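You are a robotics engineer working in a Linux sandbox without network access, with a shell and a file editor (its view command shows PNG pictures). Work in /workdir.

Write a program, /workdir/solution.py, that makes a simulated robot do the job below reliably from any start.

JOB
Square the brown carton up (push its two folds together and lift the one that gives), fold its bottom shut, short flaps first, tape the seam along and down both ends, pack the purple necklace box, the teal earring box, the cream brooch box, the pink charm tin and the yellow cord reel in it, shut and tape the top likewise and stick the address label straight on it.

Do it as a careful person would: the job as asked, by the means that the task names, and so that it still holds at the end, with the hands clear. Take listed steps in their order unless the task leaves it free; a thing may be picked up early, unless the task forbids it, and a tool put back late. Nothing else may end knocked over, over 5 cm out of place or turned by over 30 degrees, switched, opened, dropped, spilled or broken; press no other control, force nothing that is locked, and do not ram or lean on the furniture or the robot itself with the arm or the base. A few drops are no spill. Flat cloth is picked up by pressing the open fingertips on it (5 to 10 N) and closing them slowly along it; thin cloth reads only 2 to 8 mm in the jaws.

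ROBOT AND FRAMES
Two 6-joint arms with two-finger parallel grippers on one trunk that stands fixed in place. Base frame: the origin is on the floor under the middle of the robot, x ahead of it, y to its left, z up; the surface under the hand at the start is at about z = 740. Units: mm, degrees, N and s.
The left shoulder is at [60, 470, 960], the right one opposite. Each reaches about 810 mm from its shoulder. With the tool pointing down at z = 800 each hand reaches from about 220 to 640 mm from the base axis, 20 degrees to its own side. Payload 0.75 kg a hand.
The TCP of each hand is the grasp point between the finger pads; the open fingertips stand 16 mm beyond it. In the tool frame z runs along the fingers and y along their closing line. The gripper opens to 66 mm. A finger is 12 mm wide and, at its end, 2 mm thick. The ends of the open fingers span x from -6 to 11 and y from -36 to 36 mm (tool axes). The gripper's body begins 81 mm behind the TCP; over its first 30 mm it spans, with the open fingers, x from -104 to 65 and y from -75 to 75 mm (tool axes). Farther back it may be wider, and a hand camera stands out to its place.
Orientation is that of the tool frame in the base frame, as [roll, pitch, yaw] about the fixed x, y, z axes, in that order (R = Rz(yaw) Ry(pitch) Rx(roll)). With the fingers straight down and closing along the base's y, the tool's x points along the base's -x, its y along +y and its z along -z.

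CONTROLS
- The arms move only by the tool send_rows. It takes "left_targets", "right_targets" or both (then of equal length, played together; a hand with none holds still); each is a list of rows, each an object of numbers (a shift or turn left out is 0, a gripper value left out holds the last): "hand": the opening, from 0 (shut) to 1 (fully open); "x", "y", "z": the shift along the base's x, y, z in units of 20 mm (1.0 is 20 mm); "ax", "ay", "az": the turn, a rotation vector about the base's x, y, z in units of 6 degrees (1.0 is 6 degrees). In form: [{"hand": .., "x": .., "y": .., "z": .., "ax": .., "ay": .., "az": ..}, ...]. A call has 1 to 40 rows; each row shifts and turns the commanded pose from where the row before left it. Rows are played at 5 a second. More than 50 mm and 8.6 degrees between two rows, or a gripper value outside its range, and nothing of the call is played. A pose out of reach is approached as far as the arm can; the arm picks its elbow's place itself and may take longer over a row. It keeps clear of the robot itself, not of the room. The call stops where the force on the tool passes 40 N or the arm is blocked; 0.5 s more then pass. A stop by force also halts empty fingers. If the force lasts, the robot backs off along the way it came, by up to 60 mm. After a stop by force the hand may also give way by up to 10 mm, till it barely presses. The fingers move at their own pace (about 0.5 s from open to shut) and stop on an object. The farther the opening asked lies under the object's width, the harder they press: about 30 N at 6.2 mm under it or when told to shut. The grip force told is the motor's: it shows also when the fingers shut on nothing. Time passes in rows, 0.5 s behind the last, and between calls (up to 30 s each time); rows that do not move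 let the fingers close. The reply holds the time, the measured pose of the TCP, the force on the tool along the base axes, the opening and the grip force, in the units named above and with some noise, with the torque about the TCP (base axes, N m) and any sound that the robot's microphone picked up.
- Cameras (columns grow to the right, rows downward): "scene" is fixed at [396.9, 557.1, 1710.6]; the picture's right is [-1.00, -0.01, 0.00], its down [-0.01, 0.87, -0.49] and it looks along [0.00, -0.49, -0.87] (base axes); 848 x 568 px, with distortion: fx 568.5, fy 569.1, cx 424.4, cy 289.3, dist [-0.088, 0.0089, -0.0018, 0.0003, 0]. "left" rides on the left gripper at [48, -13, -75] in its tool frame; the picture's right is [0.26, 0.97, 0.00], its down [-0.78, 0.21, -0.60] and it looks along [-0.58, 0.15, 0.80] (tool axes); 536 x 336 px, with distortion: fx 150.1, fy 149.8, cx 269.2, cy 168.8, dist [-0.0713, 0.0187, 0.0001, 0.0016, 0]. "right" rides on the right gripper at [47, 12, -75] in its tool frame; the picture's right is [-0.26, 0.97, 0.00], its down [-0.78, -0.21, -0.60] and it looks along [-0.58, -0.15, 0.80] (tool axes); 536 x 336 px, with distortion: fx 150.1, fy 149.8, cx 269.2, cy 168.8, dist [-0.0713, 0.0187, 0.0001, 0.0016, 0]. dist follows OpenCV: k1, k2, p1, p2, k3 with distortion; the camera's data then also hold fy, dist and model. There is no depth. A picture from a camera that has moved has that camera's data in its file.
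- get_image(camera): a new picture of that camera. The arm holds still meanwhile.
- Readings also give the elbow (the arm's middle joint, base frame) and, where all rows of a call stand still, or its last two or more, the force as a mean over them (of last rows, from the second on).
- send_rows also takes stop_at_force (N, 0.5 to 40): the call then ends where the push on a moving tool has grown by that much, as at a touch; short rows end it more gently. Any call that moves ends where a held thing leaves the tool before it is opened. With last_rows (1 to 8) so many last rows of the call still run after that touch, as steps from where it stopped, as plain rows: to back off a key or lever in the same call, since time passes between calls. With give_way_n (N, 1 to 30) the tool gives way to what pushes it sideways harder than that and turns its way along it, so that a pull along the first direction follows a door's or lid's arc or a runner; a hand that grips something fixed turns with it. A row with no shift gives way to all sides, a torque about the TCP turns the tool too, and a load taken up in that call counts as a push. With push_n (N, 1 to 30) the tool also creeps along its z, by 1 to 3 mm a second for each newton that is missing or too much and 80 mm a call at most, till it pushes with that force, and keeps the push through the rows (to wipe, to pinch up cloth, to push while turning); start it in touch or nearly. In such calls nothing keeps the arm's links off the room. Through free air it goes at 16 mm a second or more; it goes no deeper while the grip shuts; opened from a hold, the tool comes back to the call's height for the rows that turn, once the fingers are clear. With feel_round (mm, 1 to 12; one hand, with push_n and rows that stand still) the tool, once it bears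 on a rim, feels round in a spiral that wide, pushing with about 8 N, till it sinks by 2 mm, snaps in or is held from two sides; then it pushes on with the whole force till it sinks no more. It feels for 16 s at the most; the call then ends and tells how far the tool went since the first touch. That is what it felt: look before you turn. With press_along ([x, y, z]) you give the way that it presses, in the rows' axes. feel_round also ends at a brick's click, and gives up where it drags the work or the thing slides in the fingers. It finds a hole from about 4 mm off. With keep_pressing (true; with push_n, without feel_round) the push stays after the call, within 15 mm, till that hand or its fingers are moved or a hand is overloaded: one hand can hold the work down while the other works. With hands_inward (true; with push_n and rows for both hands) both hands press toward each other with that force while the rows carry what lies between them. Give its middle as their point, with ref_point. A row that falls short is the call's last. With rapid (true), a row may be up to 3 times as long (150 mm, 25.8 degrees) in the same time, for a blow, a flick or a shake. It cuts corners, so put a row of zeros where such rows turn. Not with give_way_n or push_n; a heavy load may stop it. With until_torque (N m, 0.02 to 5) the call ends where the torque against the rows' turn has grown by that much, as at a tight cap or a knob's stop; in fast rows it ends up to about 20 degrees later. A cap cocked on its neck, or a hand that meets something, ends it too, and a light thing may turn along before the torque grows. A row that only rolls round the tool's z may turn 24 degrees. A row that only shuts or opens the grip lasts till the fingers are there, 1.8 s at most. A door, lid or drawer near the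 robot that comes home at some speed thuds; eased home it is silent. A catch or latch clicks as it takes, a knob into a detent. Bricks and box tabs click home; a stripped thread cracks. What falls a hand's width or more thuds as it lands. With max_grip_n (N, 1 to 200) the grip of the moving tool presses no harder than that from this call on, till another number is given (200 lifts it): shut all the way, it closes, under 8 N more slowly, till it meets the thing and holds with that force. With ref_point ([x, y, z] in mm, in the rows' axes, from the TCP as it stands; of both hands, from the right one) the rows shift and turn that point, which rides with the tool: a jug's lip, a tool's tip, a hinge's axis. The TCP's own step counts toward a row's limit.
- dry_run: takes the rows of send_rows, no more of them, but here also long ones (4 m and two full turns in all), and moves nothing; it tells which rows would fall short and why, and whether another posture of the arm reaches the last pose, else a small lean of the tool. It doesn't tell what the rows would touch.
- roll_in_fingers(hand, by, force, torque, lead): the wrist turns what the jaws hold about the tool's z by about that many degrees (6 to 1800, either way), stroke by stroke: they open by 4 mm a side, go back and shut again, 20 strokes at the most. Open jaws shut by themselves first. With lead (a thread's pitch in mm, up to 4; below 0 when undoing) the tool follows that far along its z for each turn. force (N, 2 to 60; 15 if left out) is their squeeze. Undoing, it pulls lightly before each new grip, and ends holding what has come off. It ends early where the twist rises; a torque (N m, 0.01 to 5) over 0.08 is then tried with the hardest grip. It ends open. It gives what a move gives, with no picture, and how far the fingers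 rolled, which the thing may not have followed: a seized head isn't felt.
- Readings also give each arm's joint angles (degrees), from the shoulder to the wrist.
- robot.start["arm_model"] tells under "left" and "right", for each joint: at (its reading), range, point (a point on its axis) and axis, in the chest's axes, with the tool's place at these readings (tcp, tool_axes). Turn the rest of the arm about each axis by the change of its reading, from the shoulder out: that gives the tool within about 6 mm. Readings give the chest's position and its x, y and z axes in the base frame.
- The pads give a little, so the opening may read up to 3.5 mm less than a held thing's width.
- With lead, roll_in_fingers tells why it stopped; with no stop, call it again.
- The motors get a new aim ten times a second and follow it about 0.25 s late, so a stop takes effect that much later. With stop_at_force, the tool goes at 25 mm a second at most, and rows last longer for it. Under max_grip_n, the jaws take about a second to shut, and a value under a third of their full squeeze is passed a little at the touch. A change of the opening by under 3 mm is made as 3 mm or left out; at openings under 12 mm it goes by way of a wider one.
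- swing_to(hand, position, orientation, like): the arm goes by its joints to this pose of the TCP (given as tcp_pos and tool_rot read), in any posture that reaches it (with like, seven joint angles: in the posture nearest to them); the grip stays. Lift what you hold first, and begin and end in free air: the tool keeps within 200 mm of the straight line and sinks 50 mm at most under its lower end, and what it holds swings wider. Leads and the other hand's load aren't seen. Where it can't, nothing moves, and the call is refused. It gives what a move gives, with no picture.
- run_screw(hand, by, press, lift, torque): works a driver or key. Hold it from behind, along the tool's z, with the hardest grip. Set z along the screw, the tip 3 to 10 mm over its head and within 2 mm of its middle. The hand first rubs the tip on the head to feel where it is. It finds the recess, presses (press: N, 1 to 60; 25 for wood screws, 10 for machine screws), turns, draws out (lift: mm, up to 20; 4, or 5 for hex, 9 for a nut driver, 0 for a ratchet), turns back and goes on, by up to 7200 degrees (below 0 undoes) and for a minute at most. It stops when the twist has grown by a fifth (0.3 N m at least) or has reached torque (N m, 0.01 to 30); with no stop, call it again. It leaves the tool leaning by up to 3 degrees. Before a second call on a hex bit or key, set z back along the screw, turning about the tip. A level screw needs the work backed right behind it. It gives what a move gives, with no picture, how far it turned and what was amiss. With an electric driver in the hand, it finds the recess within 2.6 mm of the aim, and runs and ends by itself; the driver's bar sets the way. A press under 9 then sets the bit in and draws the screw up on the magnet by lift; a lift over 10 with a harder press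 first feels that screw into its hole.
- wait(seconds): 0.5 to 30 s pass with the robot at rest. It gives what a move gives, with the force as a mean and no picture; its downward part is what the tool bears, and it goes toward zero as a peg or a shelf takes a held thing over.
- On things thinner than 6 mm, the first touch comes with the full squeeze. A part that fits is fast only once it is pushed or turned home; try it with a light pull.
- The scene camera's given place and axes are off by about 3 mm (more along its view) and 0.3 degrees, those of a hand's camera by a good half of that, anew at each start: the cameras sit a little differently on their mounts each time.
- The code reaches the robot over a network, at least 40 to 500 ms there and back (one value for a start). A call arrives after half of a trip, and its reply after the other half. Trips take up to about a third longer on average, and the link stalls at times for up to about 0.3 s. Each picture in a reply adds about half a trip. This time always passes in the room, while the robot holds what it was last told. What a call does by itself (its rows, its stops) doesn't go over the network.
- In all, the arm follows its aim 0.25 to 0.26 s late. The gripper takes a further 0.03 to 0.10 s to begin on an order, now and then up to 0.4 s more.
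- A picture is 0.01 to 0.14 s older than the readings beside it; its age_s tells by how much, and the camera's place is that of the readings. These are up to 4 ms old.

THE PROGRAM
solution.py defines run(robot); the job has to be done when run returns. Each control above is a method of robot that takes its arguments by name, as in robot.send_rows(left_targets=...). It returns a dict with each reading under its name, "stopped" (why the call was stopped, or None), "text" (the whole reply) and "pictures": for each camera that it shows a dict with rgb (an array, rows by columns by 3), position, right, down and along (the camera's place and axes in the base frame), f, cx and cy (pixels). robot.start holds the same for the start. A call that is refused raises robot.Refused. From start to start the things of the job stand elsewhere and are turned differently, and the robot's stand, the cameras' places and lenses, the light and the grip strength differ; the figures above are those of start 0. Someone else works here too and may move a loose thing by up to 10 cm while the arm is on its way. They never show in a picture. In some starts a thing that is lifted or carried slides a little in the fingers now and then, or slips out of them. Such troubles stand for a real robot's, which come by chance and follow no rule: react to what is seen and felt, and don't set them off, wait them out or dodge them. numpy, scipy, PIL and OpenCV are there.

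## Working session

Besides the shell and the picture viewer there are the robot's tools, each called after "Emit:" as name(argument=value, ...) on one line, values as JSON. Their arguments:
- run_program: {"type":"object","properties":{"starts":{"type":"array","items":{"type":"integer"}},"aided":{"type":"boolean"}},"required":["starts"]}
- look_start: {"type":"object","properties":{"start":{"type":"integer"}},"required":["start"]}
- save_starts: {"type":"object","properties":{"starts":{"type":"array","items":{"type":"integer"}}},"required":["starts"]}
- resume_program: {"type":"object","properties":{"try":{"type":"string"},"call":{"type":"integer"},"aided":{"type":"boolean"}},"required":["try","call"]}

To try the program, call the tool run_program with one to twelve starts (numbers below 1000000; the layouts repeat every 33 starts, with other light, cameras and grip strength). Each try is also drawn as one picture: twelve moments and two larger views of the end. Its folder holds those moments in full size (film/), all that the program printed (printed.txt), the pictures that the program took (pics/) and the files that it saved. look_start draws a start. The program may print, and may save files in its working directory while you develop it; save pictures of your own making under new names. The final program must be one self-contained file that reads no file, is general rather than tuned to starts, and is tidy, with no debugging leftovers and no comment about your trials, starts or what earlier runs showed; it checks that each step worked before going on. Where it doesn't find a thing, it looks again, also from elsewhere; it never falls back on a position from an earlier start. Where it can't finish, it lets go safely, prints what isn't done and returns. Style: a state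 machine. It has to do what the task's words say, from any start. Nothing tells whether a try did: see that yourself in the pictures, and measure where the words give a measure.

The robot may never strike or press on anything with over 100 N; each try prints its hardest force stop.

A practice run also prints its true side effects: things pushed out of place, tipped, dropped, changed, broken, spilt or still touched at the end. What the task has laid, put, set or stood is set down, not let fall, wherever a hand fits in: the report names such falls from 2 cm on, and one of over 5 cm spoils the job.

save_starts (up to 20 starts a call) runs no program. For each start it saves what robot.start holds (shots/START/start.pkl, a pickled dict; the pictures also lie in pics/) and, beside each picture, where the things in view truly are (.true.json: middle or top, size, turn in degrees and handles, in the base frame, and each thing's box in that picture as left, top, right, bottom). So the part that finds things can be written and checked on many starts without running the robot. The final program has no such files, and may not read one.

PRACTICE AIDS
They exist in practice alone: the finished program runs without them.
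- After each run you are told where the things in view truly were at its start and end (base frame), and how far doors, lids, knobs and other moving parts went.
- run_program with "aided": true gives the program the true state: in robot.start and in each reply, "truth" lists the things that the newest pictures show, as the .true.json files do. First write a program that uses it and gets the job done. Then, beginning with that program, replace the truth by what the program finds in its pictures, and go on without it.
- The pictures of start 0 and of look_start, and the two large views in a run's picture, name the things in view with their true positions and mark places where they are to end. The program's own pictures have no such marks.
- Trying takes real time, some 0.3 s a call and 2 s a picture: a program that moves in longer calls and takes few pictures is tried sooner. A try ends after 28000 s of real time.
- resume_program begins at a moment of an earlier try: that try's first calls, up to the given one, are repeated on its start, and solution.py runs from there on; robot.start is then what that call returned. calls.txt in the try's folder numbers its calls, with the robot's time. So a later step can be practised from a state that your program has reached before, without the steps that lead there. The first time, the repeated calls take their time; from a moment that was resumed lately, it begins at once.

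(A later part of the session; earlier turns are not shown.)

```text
truly, at the start (base frame, mm): brown carton middle [430.0, 40.0, 742.0], turned -90.0 degrees; purple necklace box middle [437.0, 268.0, 765.0], turned 133.0 degrees; brown carton inside top [385.0, 40.0, 818.0], turned -90.0 degrees; teal earring box middle [541.0, 307.0, 767.0], turned 133.0 degrees; cream brooch box middle [473.0, 372.0, 766.0], turned 133.0 degrees; pink charm tin middle [611.0, 378.0, 768.0], turned 136.0 degrees; yellow cord reel middle [543.0, 444.0, 769.0], turned 136.0 degrees; address label middle [414.0, -463.0, 815.0], turned -105.0 degrees; brown carton back bottom flap middle [341.0, -110.0, 751.0], turned to 0.0 degrees (shut 90.0, open 0.0); brown carton back wall middle [430.0, -110.0, 751.0], turned to 178.0 degrees (shut 90.0, open 0.0); grey project board middle [510.0, 344.0, 745.0], turned 136.0 degrees; brown carton front bottom flap middle [341.0, 40.0, 742.0], turned to 0.0 degrees (shut 90.0, open 0.0); brown carton left bottom flap middle [345.0, 75.0, 748.0], turned to 0.0 degrees (shut 90.0, open 0.0); brown carton left wall middle [430.0, 75.0, 748.0], turned to 2.0 degrees (shut 90.0, open 0.0); brown carton back top flap middle [519.0, -110.0, 751.0], turned to 0.0 degrees (shut 90.0, open 0.0); brown carton front top flap middle [519.0, 40.0, 742.0], turned to 0.0 degrees (shut 90.0, open 0.0)
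truly, at the end (base frame, mm): brown carton middle [328.0, -121.0, 792.0], turned 145.0 degrees; address label middle [391.0, -35.0, 845.0], turned 56.0 degrees; brown carton front top flap middle [350.0, -89.0, 843.0], turned to 90.2 degrees (shut 90.0, open 0.0); brown carton left top flap middle [429.0, -99.0, 837.0], turned to 93.2 degrees (shut 90.0, open 0.0); brown carton back top flap middle [388.0, -22.0, 843.0], turned to 90.4 degrees (shut 90.0, open 0.0); brown carton right top flap middle [309.0, -12.0, 836.0], turned to 94.7 degrees (shut 90.0, open 0.0); brown carton left wall middle [461.0, -119.0, 792.0], turned to 87.5 degrees (shut 90.0, open 0.0); red tape gun middle [460.0, -297.0, 769.0], turned 1.0 degrees; brown carton right wall middle [277.0, 8.0, 792.0], turned to 87.5 degrees (shut 90.0, open 0.0); brown carton back wall middle [410.0, 10.0, 792.0], turned to 92.5 degrees (shut 90.0, open 0.0); label feeder middle [439.0, -469.0, 777.0], turned -105.0 degrees; grey project board middle [510.0, 343.0, 745.0], turned 136.0 degrees
truly, parts that move: brown carton back bottom flap turns from 90 (shut) to 0 (open) degrees: 0 at the start, -1.6 to 90.6 on the way, 90.2 at the end; brown carton back wall turns from 90 (shut) to 0 (open) degrees: 178 at the start, 45 to 178 on the way, 92.5 at the end; brown carton front bottom flap turns from 90 (shut) to 0 (open) degrees: 0 at the start, -1.5 to 90.5 on the way, 90 at the end; brown carton left bottom flap turns from 90 (shut) to 0 (open) degrees: 0 at the start, -0.6 to 160.4 on the way, 89.7 at the end; brown carton left wall turns from 90 (shut) to 0 (open) degrees: 2 at the start, 2 to 135 on the way, 87.5 at the end; brown carton back top flap turns from 90 (shut) to 0 (open) degrees: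 0 at the start, -116.5 to 90.4 on the way, 90.4 at the end; brown carton front top flap turns from 90 (shut) to 0 (open) degrees: 0 at the start, -112.3 to 90.4 on the way, 90.2 at the end; brown carton left top flap turns from 90 (shut) to 0 (open) degrees: 0 at the start, -0.5 to 156.3 on the way, 93.2 at the end
square: a hand has slipped off its fold
The carton is packed, taped and labelled.

start 129: the program ran to its end; ended at 1706 s after 884 calls; force stops 0; side effects: none; picture: runs/144_start129/film.png
truly, at the start (base frame, mm): brown carton middle [440.0, 64.0, 742.0], turned -113.0 degrees; purple necklace box middle [477.0, 332.0, 765.0], turned 113.0 degrees; brown carton inside top [399.0, 81.0, 818.0], turned -113.0 degrees; teal earring box middle [588.0, 332.0, 767.0], turned 113.0 degrees; cream brooch box middle [546.0, 417.0, 766.0], turned 113.0 degrees; pink charm tin middle [678.0, 376.0, 768.0], turned 116.0 degrees; yellow cord reel middle [636.0, 460.0, 769.0], turned 116.0 degrees; address label middle [356.0, -416.0, 815.0], turned -117.0 degrees; brown carton back bottom flap middle [299.0, -39.0, 751.0], turned to 0.0 degrees (shut 90.0, open 0.0); brown carton back wall middle [380.0, -74.0, 751.0], turned to 178.0 degrees (shut 90.0, open 0.0); brown carton front bottom flap middle [358.0, 99.0, 742.0], turned to 0.0 degrees (shut 90.0, open 0.0); brown carton left bottom flap middle [376.0, 130.0, 748.0], turned to 0.0 degrees (shut 90.0, open 0.0); brown carton left wall middle [454.0, 96.0, 748.0], turned to 2.0 degrees (shut 90.0, open 0.0); brown carton back top flap middle [462.0, -109.0, 751.0], turned to 0.0 degrees (shut 90.0, open 0.0); brown carton front top flap middle [521.0, 29.0, 742.0],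 turned to 0.0 degrees (shut 90.0, open 0.0); brown carton left top flap middle [532.0, 62.0, 748.0], turned to 0.0 degrees (shut 90.0, open 0.0)
truly, at the end (base frame, mm): brown carton middle [315.0, -120.0, 792.0], turned 146.0 degrees; address label middle [377.0, -31.0, 845.0], turned 55.0 degrees; brown carton front top flap middle [336.0, -89.0, 843.0], turned to 90.2 degrees (shut 90.0, open 0.0); brown carton left top flap middle [415.0, -97.0, 836.0], turned to 94.4 degrees (shut 90.0, open 0.0); brown carton back top flap middle [374.0, -21.0, 843.0], turned to 90.4 degrees (shut 90.0, open 0.0); brown carton right top flap middle [295.0, -12.0, 837.0], turned to 93.7 degrees (shut 90.0, open 0.0); label feeder middle [379.0, -427.0, 777.0], turned -117.0 degrees; brown carton right wall middle [263.0, 8.0, 792.0], turned to 87.5 degrees (shut 90.0, open 0.0); brown carton back wall middle [396.0, 11.0, 792.0], turned to 92.5 degrees (shut 90.0, open 0.0); red tape gun middle [518.0, -261.0, 769.0], turned -4.0 degrees
truly, parts that move: brown carton back bottom flap turns from 90 (shut) to 0 (open) degrees: 0 at the start, -0.8 to 90.5 on the way, 90.3 at the end; brown carton back wall turns from 90 (shut) to 0 (open) degrees: 178 at the start, 45 to 178 on the way, 92.5 at the end; brown carton front bottom flap turns from 90 (shut) to 0 (open) degrees: 0 at the start, -1.7 to 90.5 on the way, 90 at the end; brown carton left bottom flap turns from 90 (shut) to 0 (open) degrees: 0 at the start, -0.9 to 160.7 on the way, 89.7 at the end; brown carton left wall turns from 90 (shut) to 0 (open) degrees: 2 at the start, 2 to 135 on the way, 87.5 at the end; brown carton back top flap turns from 90 (shut) to 0 (open) degrees: 0 at the start, -113.8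 to 90.4 on the way, 90.4 at the end; brown carton front top flap turns from 90 (shut) to 0 (open) degrees: 0 at the start, -116.4 to 90.4 on the way, 90.2 at the end; brown carton left top flap turns from 90 (shut) to 0 (open) degrees: 0 at the start, 0 to 158.1 on the way, 94.4 at the end
take_goods: the charm tin has been moved
take_goods: the jaws have missed, and read 0 mm
The carton is packed, taped and labelled.

start 130: the program ran to its end; ended at 1522 s after 773 calls; force stops 0; side effects: none; picture: runs/144_start130/film.png
truly, at the start (base frame, mm): brown carton middle [420.0, 101.0, 742.0], turned -107.0 degrees; purple necklace box middle [527.0, 505.0, 765.0], turned 1.0 degrees; brown carton inside top [377.0, 114.0, 818.0], turned -107.0 degrees; teal earring box middle [486.0, 402.0, 767.0], turned 1.0 degrees; cream brooch box middle [580.0, 408.0, 766.0], turned 1.0 degrees; pink charm tin middle [493.0, 302.0, 768.0], turned 4.0 degrees; yellow cord reel middle [586.0, 309.0, 769.0], turned 4.0 degrees; address label middle [333.0, -454.0, 815.0], turned -79.0 degrees; brown carton back bottom flap middle [292.0, -17.0, 751.0], turned to 0.0 degrees (shut 90.0, open 0.0); brown carton back wall middle [377.0, -42.0, 751.0], turned to 178.0 degrees (shut 90.0, open 0.0); brown carton front bottom flap middle [335.0, 127.0, 742.0], turned to 0.0 degrees (shut 90.0, open 0.0); brown carton left bottom flap middle [349.0, 159.0, 748.0], turned to 0.0 degrees (shut 90.0, open 0.0); brown carton back top flap middle [462.0, -68.0, 751.0], turned to 0.0 degrees (shut 90.0, open 0.0); brown carton left wall middle [430.0, 135.0, 748.0], turned to 2.0 degrees (shut 90.0, open 0.0); grey project board middle [534.0, 400.0,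 745.0], turned 4.0 degrees; brown carton front top flap middle [505.0, 76.0, 742.0], turned to 0.0 degrees (shut 90.0, open 0.0)
truly, at the end (base frame, mm): brown carton middle [326.0, -120.0, 792.0], turned 147.0 degrees; address label middle [387.0, -34.0, 845.0], turned 58.0 degrees; brown carton front top flap middle [347.0, -88.0, 843.0], turned to 90.2 degrees (shut 90.0, open 0.0); brown carton left top flap middle [426.0, -95.0, 836.0], turned to 94.8 degrees (shut 90.0, open 0.0); brown carton back top flap middle [384.0, -20.0, 843.0], turned to 90.4 degrees (shut 90.0, open 0.0); brown carton right top flap middle [304.0, -12.0, 836.0], turned to 94.2 degrees (shut 90.0, open 0.0); red tape gun middle [459.0, -267.0, 769.0], turned 6.0 degrees; label feeder middle [359.0, -449.0, 777.0], turned -79.0 degrees; brown carton right wall middle [271.0, 7.0, 792.0], turned to 87.5 degrees (shut 90.0, open 0.0); brown carton back wall middle [404.0, 12.0, 792.0], turned to 92.5 degrees (shut 90.0, open 0.0)
truly, parts that move: brown carton back bottom flap turns from 90 (shut) to 0 (open) degrees: 0 at the start, -1.5 to 90.5 on the way, 90.2 at the end; brown carton back wall turns from 90 (shut) to 0 (open) degrees: 178 at the start, 45 to 178 on the way, 92.5 at the end; brown carton front bottom flap turns from 90 (shut) to 0 (open) degrees: 0 at the start, -0.8 to 90.5 on the way, 90 at the end; brown carton left bottom flap turns from 90 (shut) to 0 (open) degrees: 0 at the start, -0.1 to 160.6 on the way, 89.7 at the end; brown carton back top flap turns from 90 (shut) to 0 (open) degrees: 0 at the start, -114.9 to 90.4 on the way, 90.4 at the end; brown carton left wall turns from 90 (shut) to 0 (open) degrees: 2 at the start, 2 to 135 on the way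, 87.5 at the end; brown carton front top flap turns from 90 (shut) to 0 (open) degrees: 0 at the start, -116 to 90.4 on the way, 90.2 at the end; brown carton left top flap turns from 90 (shut) to 0 (open) degrees: 0 at the start, 0 to 158.9 on the way, 94.8 at the end
The carton is packed, taped and labelled.

start 131: the program ran to its end; ended at 1733 s after 819 calls; force stops 0; side effects: none; picture: runs/144_start131/film.png
truly, at the start (base frame, mm): brown carton middle [380.0, 70.0, 742.0], turned -68.0 degrees; purple necklace box middle [459.0, 483.0, 765.0], turned 22.0 degrees; brown carton inside top [338.0, 53.0, 818.0], turned -68.0 degrees; teal earring box middle [458.0, 372.0, 767.0], turned 22.0 degrees; cream brooch box middle [543.0, 412.0, 766.0], turned 22.0 degrees; pink charm tin middle [501.0, 282.0, 768.0], turned 25.0 degrees; yellow cord reel middle [586.0, 322.0, 769.0], turned 25.0 degrees; address label middle [361.0, -402.0, 815.0], turned -92.0 degrees; grey project board middle [504.0, 388.0, 745.0], turned 25.0 degrees; brown carton front bottom flap middle [297.0, 36.0, 742.0], turned to 0.0 degrees (shut 90.0, open 0.0); brown carton left bottom flap middle [288.0, 70.0, 748.0], turned to 0.0 degrees (shut 90.0, open 0.0); brown carton back bottom flap middle [355.0, -102.0, 751.0], turned to 0.0 degrees (shut 90.0, open 0.0); brown carton left wall middle [366.0, 103.0, 748.0], turned to 2.0 degrees (shut 90.0, open 0.0); brown carton back wall middle [437.0, -68.0, 751.0], turned to 178.0 degrees (shut 90.0, open 0.0); brown carton left top flap middle [445.0, 135.0, 748.0], turned to 0.0 degrees (shut 90.0, open 0.0); brown carton front top flap middle [462.0, 104.0, 742.0], turned to 0.0 degrees (shut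 90.0, open 0.0)
truly, at the end (base frame, mm): brown carton middle [315.0, -124.0, 792.0], turned 145.0 degrees; address label middle [379.0, -37.0, 845.0], turned 54.0 degrees; brown carton front top flap middle [337.0, -93.0, 843.0], turned to 90.2 degrees (shut 90.0, open 0.0); brown carton left top flap middle [416.0, -103.0, 836.0], turned to 94.4 degrees (shut 90.0, open 0.0); brown carton back top flap middle [375.0, -26.0, 843.0], turned to 90.4 degrees (shut 90.0, open 0.0); brown carton right top flap middle [296.0, -16.0, 837.0], turned to 93.9 degrees (shut 90.0, open 0.0); brown carton left wall middle [448.0, -123.0, 792.0], turned to 87.5 degrees (shut 90.0, open 0.0); label feeder middle [385.0, -403.0, 777.0], turned -92.0 degrees; red tape gun middle [450.0, -239.0, 769.0], turned -1.0 degrees; brown carton right wall middle [264.0, 4.0, 792.0], turned to 87.5 degrees (shut 90.0, open 0.0); brown carton back wall middle [397.0, 6.0, 792.0], turned to 92.5 degrees (shut 90.0, open 0.0); grey project board middle [504.0, 388.0, 745.0], turned 25.0 degrees
truly, parts that move: brown carton front bottom flap turns from 90 (shut) to 0 (open) degrees: 0 at the start, -1.3 to 90.4 on the way, 90 at the end; brown carton left bottom flap turns from 90 (shut) to 0 (open) degrees: 0 at the start, -1.1 to 159.6 on the way, 89.7 at the end; brown carton back bottom flap turns from 90 (shut) to 0 (open) degrees: 0 at the start, -1.5 to 90.6 on the way, 90.1 at the end; brown carton left wall turns from 90 (shut) to 0 (open) degrees: 2 at the start, 2 to 135 on the way, 87.5 at the end; brown carton back wall turns from 90 (shut) to 0 (open) degrees: 178 at the start, 45 to 178 on the way, 92.5 at the end; brown carton left top flap turns from 90 (shut) to 0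 (open) degrees: 0 at the start, 0 to 158.2 on the way, 94.4 at the end; brown carton front top flap turns from 90 (shut) to 0 (open) degrees: 0 at the start, -116.3 to 90.4 on the way, 90.2 at the end; brown carton back top flap turns from 90 (shut) to 0 (open) degrees: 0 at the start, -113.7 to 90.4 on the way, 90.4 at the end
take_goods: the necklace box has been moved
The carton is packed, taped and labelled.

start 132: the program ran to its end; ended at 1644 s after 802 calls; force stops 0; side effects: none; picture: runs/144_start132/film.png
truly, at the start (base frame, mm): brown carton middle [484.0, 89.0, 742.0], turned -87.0 degrees; purple necklace box middle [355.0, 327.0, 765.0], turned 92.0 degrees; brown carton inside top [440.0, 87.0, 818.0], turned -87.0 degrees; teal earring box middle [459.0, 288.0, 767.0], turned 92.0 degrees; cream brooch box middle [451.0, 382.0, 766.0], turned 92.0 degrees; pink charm tin middle [558.0, 296.0, 768.0], turned 95.0 degrees; yellow cord reel middle [550.0, 390.0, 769.0], turned 95.0 degrees; address label middle [405.0, -452.0, 815.0], turned -93.0 degrees; brown carton back bottom flap middle [402.0, -65.0, 751.0], turned to 0.0 degrees (shut 90.0, open 0.0); brown carton front bottom flap middle [396.0, 85.0, 742.0], turned to 0.0 degrees (shut 90.0, open 0.0); brown carton left bottom flap middle [398.0, 120.0, 748.0], turned to 0.0 degrees (shut 90.0, open 0.0); brown carton back wall middle [491.0, -61.0, 751.0], turned to 178.0 degrees (shut 90.0, open 0.0); brown carton left wall middle [483.0, 124.0, 748.0], turned to 2.0 degrees (shut 90.0, open 0.0); grey project board middle [460.0, 336.0, 745.0], turned 95.0 degrees; brown carton back top flap middle [580.0, -57.0, 751.0], turned to 0.0 degrees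 (shut 90.0, open 0.0); red tape gun middle [451.0, -293.0, 769.0], turned -3.0 degrees
truly, at the end (base frame, mm): brown carton middle [316.0, -120.0, 792.0], turned 146.0 degrees; address label middle [376.0, -31.0, 845.0], turned 56.0 degrees; brown carton front top flap middle [337.0, -89.0, 843.0], turned to 90.1 degrees (shut 90.0, open 0.0); brown carton left top flap middle [417.0, -97.0, 836.0], turned to 94.6 degrees (shut 90.0, open 0.0); brown carton back top flap middle [375.0, -21.0, 843.0], turned to 90.4 degrees (shut 90.0, open 0.0); brown carton right top flap middle [296.0, -12.0, 837.0], turned to 93.8 degrees (shut 90.0, open 0.0); red tape gun middle [458.0, -302.0, 769.0], turned -5.0 degrees; brown carton right wall middle [263.0, 7.0, 792.0], turned to 87.5 degrees (shut 90.0, open 0.0); grey project board middle [460.0, 336.0, 745.0], turned 95.0 degrees; brown carton back wall middle [396.0, 11.0, 792.0], turned to 92.5 degrees (shut 90.0, open 0.0); label feeder middle [431.0, -453.0, 777.0], turned -93.0 degrees
truly, parts that move: brown carton back bottom flap turns from 90 (shut) to 0 (open) degrees: 0 at the start, -1.5 to 90.5 on the way, 90.3 at the end; brown carton front bottom flap turns from 90 (shut) to 0 (open) degrees: 0 at the start, -1.5 to 90.4 on the way, 90 at the end; brown carton left bottom flap turns from 90 (shut) to 0 (open) degrees: 0 at the start, -0.8 to 159.8 on the way, 89.7 at the end; brown carton back wall turns from 90 (shut) to 0 (open) degrees: 178 at the start, 45 to 178 on the way, 92.5 at the end; brown carton left wall turns from 90 (shut) to 0 (open) degrees: 2 at the start, 2 to 135 on the way, 87.4 at the end; brown carton back top flap turns from 90 (shut) to 0 (open) degrees: 0 at the start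, -114.5 to 90.4 on the way, 90.4 at the end; brown carton left top flap turns from 90 (shut) to 0 (open) degrees: 0 at the start, 0 to 158.5 on the way, 94.6 at the end; brown carton front top flap turns from 90 (shut) to 0 (open) degrees: 0 at the start, -115.5 to 90.3 on the way, 90.1 at the end
The carton is packed, taped and labelled.

start 133: the program ran to its end; ended at 2038 s after 1006 calls; force stops 0; side effects: none; picture: runs/144_start133/film.png
truly, at the start (base frame, mm): brown carton middle [412.0, 28.0, 742.0], turned -78.0 degrees; purple necklace box middle [630.0, 437.0, 765.0], turned -27.0 degrees; brown carton inside top [368.0, 19.0, 818.0], turned -78.0 degrees; teal earring box middle [545.0, 366.0, 767.0], turned -27.0 degrees; cream brooch box middle [631.0, 327.0, 766.0], turned -27.0 degrees; pink charm tin middle [504.0, 275.0, 768.0], turned -24.0 degrees; yellow cord reel middle [590.0, 236.0, 769.0], turned -24.0 degrees; address label middle [353.0, -466.0, 815.0], turned -112.0 degrees; brown carton back bottom flap middle [355.0, -137.0, 751.0], turned to 0.0 degrees (shut 90.0, open 0.0); brown carton back wall middle [442.0, -119.0, 751.0], turned to 178.0 degrees (shut 90.0, open 0.0); brown carton front bottom flap middle [325.0, 10.0, 742.0], turned to 0.0 degrees (shut 90.0, open 0.0); brown carton left bottom flap middle [321.0, 45.0, 748.0], turned to 0.0 degrees (shut 90.0, open 0.0); brown carton left wall middle [405.0, 63.0, 748.0], turned to 2.0 degrees (shut 90.0, open 0.0); brown carton back top flap middle [529.0, -101.0, 751.0], turned to 0.0 degrees (shut 90.0, open 0.0); brown carton front top flap middle [499.0, 46.0, 742.0], turned to 0.0 degrees (shut 90.0, open 0.0); brown carton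 left top flap middle [488.0, 80.0, 748.0], turned to 0.0 degrees (shut 90.0, open 0.0)
truly, at the end (base frame, mm): brown carton middle [314.0, -124.0, 792.0], turned 146.0 degrees; address label middle [377.0, -38.0, 845.0], turned 55.0 degrees; brown carton front top flap middle [336.0, -93.0, 843.0], turned to 90.0 degrees (shut 90.0, open 0.0); brown carton left top flap middle [415.0, -102.0, 838.0], turned to 91.6 degrees (shut 90.0, open 0.0); brown carton back top flap middle [374.0, -25.0, 843.0], turned to 90.4 degrees (shut 90.0, open 0.0); brown carton right top flap middle [295.0, -16.0, 836.0], turned to 95.3 degrees (shut 90.0, open 0.0); brown carton right wall middle [263.0, 4.0, 792.0], turned to 87.5 degrees (shut 90.0, open 0.0); brown carton back wall middle [396.0, 6.0, 792.0], turned to 92.5 degrees (shut 90.0, open 0.0); red tape gun middle [503.0, -306.0, 769.0], turned 0.0 degrees; label feeder middle [377.0, -475.0, 777.0], turned -112.0 degrees
truly, parts that move: brown carton back bottom flap turns from 90 (shut) to 0 (open) degrees: 0 at the start, -1 to 90.5 on the way, 90.1 at the end; brown carton back wall turns from 90 (shut) to 0 (open) degrees: 178 at the start, 45 to 178 on the way, 92.5 at the end; brown carton front bottom flap turns from 90 (shut) to 0 (open) degrees: 0 at the start, -0.9 to 90.4 on the way, 90 at the end; brown carton left bottom flap turns from 90 (shut) to 0 (open) degrees: 0 at the start, 0 to 159.8 on the way, 89.7 at the end; brown carton left wall turns from 90 (shut) to 0 (open) degrees: 2 at the start, 2 to 135 on the way, 87.5 at the end; brown carton back top flap turns from 90 (shut) to 0 (open) degrees: 0 at the start, -115.6 to 90.5 on the way, 90.4 at the end; brown carton front top flap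 turns from 90 (shut) to 0 (open) degrees: 0 at the start, -117.7 to 90.4 on the way, 90 at the end; brown carton left top flap turns from 90 (shut) to 0 (open) degrees: 0 at the start, 0 to 153.7 on the way, 91.6 at the end
take_goods: the cord reel has been moved
The tape has parted; another strip is laid.
tape_near_end: the tape does not stick to the near wall
The carton is packed, taped and labelled.

start 134: the program ran to its end; ended at 1479 s after 802 calls; force stops 0; side effects: none; picture: runs/144_start134/film.png
truly, at the start (base frame, mm): brown carton middle [468.0, 55.0, 742.0], turned -91.0 degrees; purple necklace box middle [375.0, 451.0, 765.0], turned 1.0 degrees; brown carton inside top [423.0, 56.0, 818.0], turned -91.0 degrees; teal earring box middle [335.0, 348.0, 767.0], turned 1.0 degrees; cream brooch box middle [429.0, 355.0, 766.0], turned 1.0 degrees; pink charm tin middle [342.0, 248.0, 768.0], turned 4.0 degrees; yellow cord reel middle [436.0, 255.0, 769.0], turned 4.0 degrees; address label middle [331.0, -503.0, 815.0], turned -92.0 degrees; brown carton back bottom flap middle [375.0, -92.0, 751.0], turned to 0.0 degrees (shut 90.0, open 0.0); brown carton front bottom flap middle [379.0, 58.0, 742.0], turned to 0.0 degrees (shut 90.0, open 0.0); brown carton left bottom flap middle [384.0, 93.0, 748.0], turned to 0.0 degrees (shut 90.0, open 0.0); grey project board middle [383.0, 347.0, 745.0], turned 4.0 degrees; brown carton back wall middle [464.0, -95.0, 751.0], turned to 178.0 degrees (shut 90.0, open 0.0); brown carton left wall middle [469.0, 90.0, 748.0], turned to 2.0 degrees (shut 90.0, open 0.0); brown carton back top flap middle [553.0, -97.0, 751.0], turned to 0.0 degrees (shut 90.0, open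 0.0); brown carton front top flap middle [557.0, 53.0, 742.0], turned to 0.0 degrees (shut 90.0, open 0.0)
truly, at the end (base frame, mm): brown carton middle [318.0, -126.0, 792.0], turned 145.0 degrees; address label middle [379.0, -40.0, 845.0], turned 56.0 degrees; brown carton front top flap middle [340.0, -94.0, 843.0], turned to 90.2 degrees (shut 90.0, open 0.0); brown carton left top flap middle [419.0, -104.0, 836.0], turned to 94.4 degrees (shut 90.0, open 0.0); brown carton back top flap middle [379.0, -27.0, 843.0], turned to 90.4 degrees (shut 90.0, open 0.0); brown carton right top flap middle [299.0, -18.0, 836.0], turned to 95.3 degrees (shut 90.0, open 0.0); grey project board middle [383.0, 347.0, 745.0], turned 4.0 degrees; red tape gun middle [457.0, -313.0, 769.0], turned 3.0 degrees; brown carton right wall middle [267.0, 3.0, 792.0], turned to 87.5 degrees (shut 90.0, open 0.0); brown carton back wall middle [400.0, 4.0, 792.0], turned to 92.5 degrees (shut 90.0, open 0.0); label feeder middle [357.0, -504.0, 777.0], turned -92.0 degrees
truly, parts that move: brown carton back bottom flap turns from 90 (shut) to 0 (open) degrees: 0 at the start, -1.6 to 90.5 on the way, 90.3 at the end; brown carton front bottom flap turns from 90 (shut) to 0 (open) degrees: 0 at the start, -1.6 to 90.4 on the way, 90 at the end; brown carton left bottom flap turns from 90 (shut) to 0 (open) degrees: 0 at the start, 0 to 157.6 on the way, 89.7 at the end; brown carton back wall turns from 90 (shut) to 0 (open) degrees: 178 at the start, 45 to 178 on the way, 92.5 at the end; brown carton left wall turns from 90 (shut) to 0 (open) degrees: 2 at the start, 2 to 135 on the way, 87.5 at the end; brown carton back top flap turns from 90 (shut) to 0 (open) degrees: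 0 at the start, -118.2 to 90.5 on the way, 90.4 at the end; brown carton front top flap turns from 90 (shut) to 0 (open) degrees: 0 at the start, -113.9 to 90.4 on the way, 90.2 at the end; brown carton left top flap turns from 90 (shut) to 0 (open) degrees: 0 at the start, 0 to 158.3 on the way, 94.4 at the end
The carton is packed, taped and labelled.

start 135: the program ran to its end; ended at 1595 s after 852 calls; force stops 0; side effects: none; picture: runs/144_start135/film.png
truly, at the start (base frame, mm): brown carton middle [419.0, 63.0, 742.0], turned -73.0 degrees; purple necklace box middle [416.0, 331.0, 765.0], turned 111.0 degrees; brown carton inside top [377.0, 51.0, 818.0], turned -73.0 degrees; teal earring box middle [527.0, 328.0, 767.0], turned 111.0 degrees; cream brooch box middle [489.0, 414.0, 766.0], turned 111.0 degrees; pink charm tin middle [619.0, 368.0, 768.0], turned 114.0 degrees; yellow cord reel middle [581.0, 454.0, 769.0], turned 114.0 degrees; address label middle [368.0, -423.0, 815.0], turned -120.0 degrees; brown carton back bottom flap middle [377.0, -106.0, 751.0], turned to 0.0 degrees (shut 90.0, open 0.0); brown carton front bottom flap middle [334.0, 38.0, 742.0], turned to 0.0 degrees (shut 90.0, open 0.0); brown carton left bottom flap middle [328.0, 73.0, 748.0], turned to 0.0 degrees (shut 90.0, open 0.0); grey project board middle [512.0, 374.0, 745.0], turned 114.0 degrees; brown carton back wall middle [463.0, -80.0, 751.0], turned to 178.0 degrees (shut 90.0, open 0.0); brown carton left wall middle [409.0, 97.0, 748.0], turned to 2.0 degrees (shut 90.0, open 0.0); brown carton back top flap middle [548.0, -55.0, 751.0], turned to 0.0 degrees (shut 90.0, open 0.0); brown carton left top flap middle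 [491.0, 121.0, 748.0], turned to 0.0 degrees (shut 90.0, open 0.0)
truly, at the end (base frame, mm): brown carton middle [315.0, -118.0, 792.0], turned 146.0 degrees; address label middle [376.0, -30.0, 845.0], turned 56.0 degrees; brown carton front top flap middle [337.0, -86.0, 843.0], turned to 90.2 degrees (shut 90.0, open 0.0); brown carton left top flap middle [416.0, -95.0, 836.0], turned to 94.7 degrees (shut 90.0, open 0.0); brown carton back top flap middle [375.0, -19.0, 843.0], turned to 90.4 degrees (shut 90.0, open 0.0); brown carton right top flap middle [296.0, -10.0, 836.0], turned to 94.1 degrees (shut 90.0, open 0.0); brown carton left wall middle [449.0, -115.0, 792.0], turned to 87.5 degrees (shut 90.0, open 0.0); label feeder middle [390.0, -436.0, 777.0], turned -120.0 degrees; red tape gun middle [479.0, -247.0, 769.0], turned -2.0 degrees; brown carton right wall middle [264.0, 11.0, 792.0], turned to 87.5 degrees (shut 90.0, open 0.0); brown carton back wall middle [397.0, 13.0, 792.0], turned to 92.5 degrees (shut 90.0, open 0.0); grey project board middle [512.0, 374.0, 745.0], turned 114.0 degrees
truly, parts that move: brown carton back bottom flap turns from 90 (shut) to 0 (open) degrees: 0 at the start, -1.4 to 90.5 on the way, 90.2 at the end; brown carton front bottom flap turns from 90 (shut) to 0 (open) degrees: 0 at the start, -1.5 to 90.4 on the way, 90 at the end; brown carton left bottom flap turns from 90 (shut) to 0 (open) degrees: 0 at the start, -0.4 to 160 on the way, 89.7 at the end; brown carton back wall turns from 90 (shut) to 0 (open) degrees: 178 at the start, 45 to 178 on the way, 92.5 at the end; brown carton left wall turns from 90 (shut) to 0 (open) degrees: 2 at the start, 2 to 135 on the way, 87.5 at the end;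 brown carton back top flap turns from 90 (shut) to 0 (open) degrees: 0 at the start, -115.7 to 90.4 on the way, 90.4 at the end; brown carton left top flap turns from 90 (shut) to 0 (open) degrees: 0 at the start, 0 to 158.7 on the way, 94.7 at the end; brown carton front top flap turns from 90 (shut) to 0 (open) degrees: 0 at the start, -114.3 to 90.4 on the way, 90.2 at the end
take_goods: the jaws have missed, and read 0 mm
The carton is packed, taped and labelled.

start 136: the program ran to its end; ended at 1792 s after 778 calls; force stops 0; side effects: none; picture: runs/144_start136/film.png
truly, at the start (base frame, mm): brown carton middle [480.0, -10.0, 742.0], turned -90.0 degrees; purple necklace box middle [348.0, 214.0, 765.0], turned 88.0 degrees; brown carton inside top [435.0, -10.0, 818.0], turned -90.0 degrees; teal earring box middle [449.0, 167.0, 767.0], turned 88.0 degrees; cream brooch box middle [447.0, 261.0, 766.0], turned 88.0 degrees; pink charm tin middle [549.0, 168.0, 768.0], turned 91.0 degrees; yellow cord reel middle [547.0, 262.0, 769.0], turned 91.0 degrees; address label middle [404.0, -510.0, 815.0], turned -90.0 degrees; brown carton back bottom flap middle [391.0, -160.0, 751.0], turned to 0.0 degrees (shut 90.0, open 0.0); brown carton back wall middle [480.0, -160.0, 751.0], turned to 178.0 degrees (shut 90.0, open 0.0); brown carton front bottom flap middle [391.0, -10.0, 742.0], turned to 0.0 degrees (shut 90.0, open 0.0); brown carton left bottom flap middle [395.0, 25.0, 748.0], turned to 0.0 degrees (shut 90.0, open 0.0); brown carton left wall middle [480.0, 25.0, 748.0], turned to 2.0 degrees (shut 90.0, open 0.0); brown carton back top flap middle [569.0, -160.0, 751.0], turned to 0.0 degrees (shut 90.0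, open 0.0); grey project board middle [453.0, 215.0, 745.0], turned 91.0 degrees; brown carton front top flap middle [569.0, -10.0, 742.0], turned to 0.0 degrees (shut 90.0, open 0.0)
truly, at the end (base frame, mm): brown carton middle [323.0, -125.0, 792.0], turned 147.0 degrees; address label middle [381.0, -36.0, 845.0], turned 56.0 degrees; brown carton front top flap middle [344.0, -93.0, 843.0], turned to 90.2 degrees (shut 90.0, open 0.0); brown carton left top flap middle [424.0, -100.0, 836.0], turned to 94.7 degrees (shut 90.0, open 0.0); brown carton back top flap middle [381.0, -25.0, 843.0], turned to 90.4 degrees (shut 90.0, open 0.0); brown carton right top flap middle [302.0, -17.0, 836.0], turned to 95.3 degrees (shut 90.0, open 0.0); brown carton left wall middle [456.0, -120.0, 792.0], turned to 87.5 degrees (shut 90.0, open 0.0); grey project board middle [453.0, 215.0, 745.0], turned 91.0 degrees; brown carton right wall middle [269.0, 3.0, 792.0], turned to 87.5 degrees (shut 90.0, open 0.0); brown carton back wall middle [402.0, 7.0, 792.0], turned to 92.5 degrees (shut 90.0, open 0.0); red tape gun middle [515.0, -348.0, 769.0], turned -1.0 degrees; label feeder middle [430.0, -510.0, 777.0], turned -90.0 degrees
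truly, parts that move: brown carton back bottom flap turns from 90 (shut) to 0 (open) degrees: 0 at the start, -1.4 to 90.4 on the way, 90.1 at the end; brown carton back wall turns from 90 (shut) to 0 (open) degrees: 178 at the start, 45 to 178 on the way, 92.5 at the end; brown carton front bottom flap turns from 90 (shut) to 0 (open) degrees: 0 at the start, -1.1 to 90.4 on the way, 90 at the end; brown carton left bottom flap turns from 90 (shut) to 0 (open) degrees: 0 at the start, -0.1 to 160.2 on the way, 89.7 at the end; brown carton left wall turns from 90 (shut) to 0 (open) degrees: 2 at the start, 2 to 135 on the way, 87.5 at the end; brown carton back top flap turns from 90 (shut) to 0 (open) degrees: 0 at the start, -114 to 90.5 on the way, 90.4 at the end; brown carton front top flap turns from 90 (shut) to 0 (open) degrees: 0 at the start, -115.9 to 90.5 on the way, 90.2 at the end; brown carton left top flap turns from 90 (shut) to 0 (open) degrees: 0 at the start, 0 to 158.5 on the way, 94.7 at the end
The carton is packed, taped and labelled.
```

```bash
cd /workdir; cat exp/ends.py; cat exp/walls.py; ls runs/144_start133 ; ls runs/144_start133/pics | wc -l; ls runs/144_start133/pics | tail -8; tail -3 runs/144_start133/calls.txt | cut -c1-300
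```

```text
"""tops and end walls from the pictures of built-file runs: ends.py RUN"""
from vt import *
class V(View):
    def __init__(s,f):
        p=json.load(open(f[:-4]+'.json')); s.rgb=cv2.imread(f)[...,::-1].astype(np.float32)
        s.f,s.c,s.dist=vec(p['f'],p['fy']),vec(p['cx'],p['cy'])-0.5,np.array(p['dist'],float)
        u,_,vt=np.linalg.svd(np.column_stack([p['right'],p['down'],p['along']])); s.T=pose(p['position'],u@vt); s.free=np.ones(s.rgb.shape[:2],np.uint8); s.name=os.path.basename(f)[:5]
ims=[]
for d in sorted(sum((glob.glob(f'/workdir/runs/{r}*') for r in sys.argv[1:]),[])):
    if 'Not done' in open(d+'/printed.txt').read(): continue
    fs=sorted(glob.glob(d+'/pics/*.png'),key=lambda f:int(os.path.basename(f).split('_')[0])); vs=[V(f) for f in fs[-31:]]
    c=Carton(standing(WORK+(3,9),SEAM-2,TOP),90); S=seam_frame(c)
    def cut(v,W,P,axis):
        uv=v.project(P); e=v.T[:3,3]-W[:3,3]; im=v.sample(v.rgb,uv); brown=((im[...,0]>1.25*im[...,2])|(im.min(-1)>150))&v.sees(uv)
        return brown.mean()**3*(unit(e)@W[:3,axis])*v.f[0]/np.linalg.norm(e),v.name,im
    P=apply(S,np.dstack([*np.meshgrid(np.arange(-140,140,1.25),np.arange(100,-100,-1.25)),np.zeros((160,224))]))
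    out=[max((cut(v,S,P,2) for v in vs[-3:]),key=lambda a:a[0])]
    for wall in SHORT:
        W=c.wall(wall); P=apply(W,np.dstack([*np.meshgrid(np.arange(-112,112,1.),np.arange(80,-80,-1.)),np.full((160,224),2.)])[...,[0,2,1]])
        out.append(max((cut(v,W,P,1) for v in vs),key=lambda a:a[0]))
    for q,n,im in out:
        im=np.ascontiguousarray(im*120/im.mean()); cv2.putText(im,f'{d.split("start")[1]} {n}',(2,10),0,0.35,(255,255,255)); ims.append(im)
sheet(ims,6,1.1)
"""walls.py RUN first last [near|far|top]: rectified views of a face in the saved pictures"""
from vt import *
def face(v,which):
    c=v.d['things']['carton']
    if any(k.startswith('brown') for k in v.truth): t=carton_true(v.truth,c.copy(inv(v.d['G'])@c.T)); c=t.copy(v.d['G']@t.T)
    S=seam_frame(c)
    if which=='top': P=apply(S,np.dstack([*np.meshgrid(np.arange(-130,130,1.),np.arange(60,-60,-1.)),np.zeros((120,260))]))
    else:
        s=-1 if which=='near' else 1; a,b=np.meshgrid(np.arange(-80,80,1.)*s,np.arange(20,-100,-1.)); P=apply(S,np.dstack([np.full(a.shape,113.5*s),a,b]))
    im=np.ascontiguousarray(v.sample(v.rgb,v.project(P))); im=im*min(2.5,120/(im.mean()+1)); cv2.putText(im,v.name[:5],(2,10),0,0.35,(255,255,255)); return im
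if __name__=='__main__':
    ims=[]
    for a in sys.argv[1:]:
        run,lo,hi,which,cams=(a.split(':')+['s'])[:5]
        ims+=[face(load(f,False),which) for f in sorted(glob.glob(f'/workdir/runs/{run}*/0*[{cams}]_*.pkl')+glob.glob(f'/workdir/runs/{run}*/1*[{cams}]_*.pkl')) if os.path.basename(f)[4] in cams and int(lo)<=int(os.path.basename(f)[:4])<=int(hi)]
    sheet(ims,1400//max(i.shape[1] for i in ims),1)
calls.txt
film
film.png
pics
printed.txt
solution.py
664
983_scene.json
983_scene.png
984_left.json
984_left.png
991_scene.json
991_scene.png
992_left.json
992_left.png
1004 2030.0 s get_image
1005 2030.4 s get_image
1006 2037.7 s send_rows
```

View /workdir/runs/144_start133/film.png

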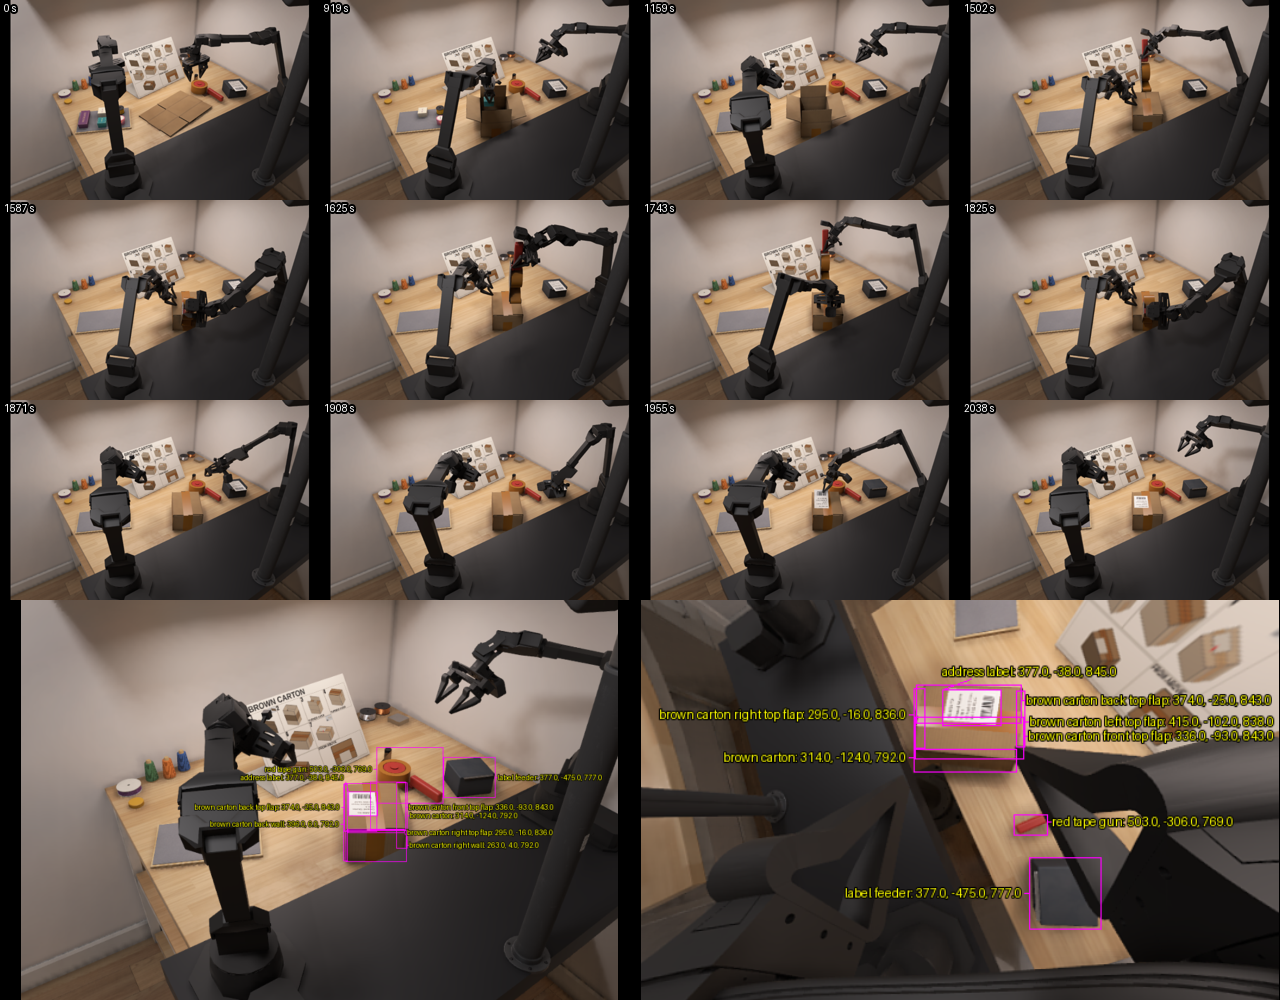

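```bash
cd /workdir/exp; python3 ends.py 144_
```

```text
(no output)
```

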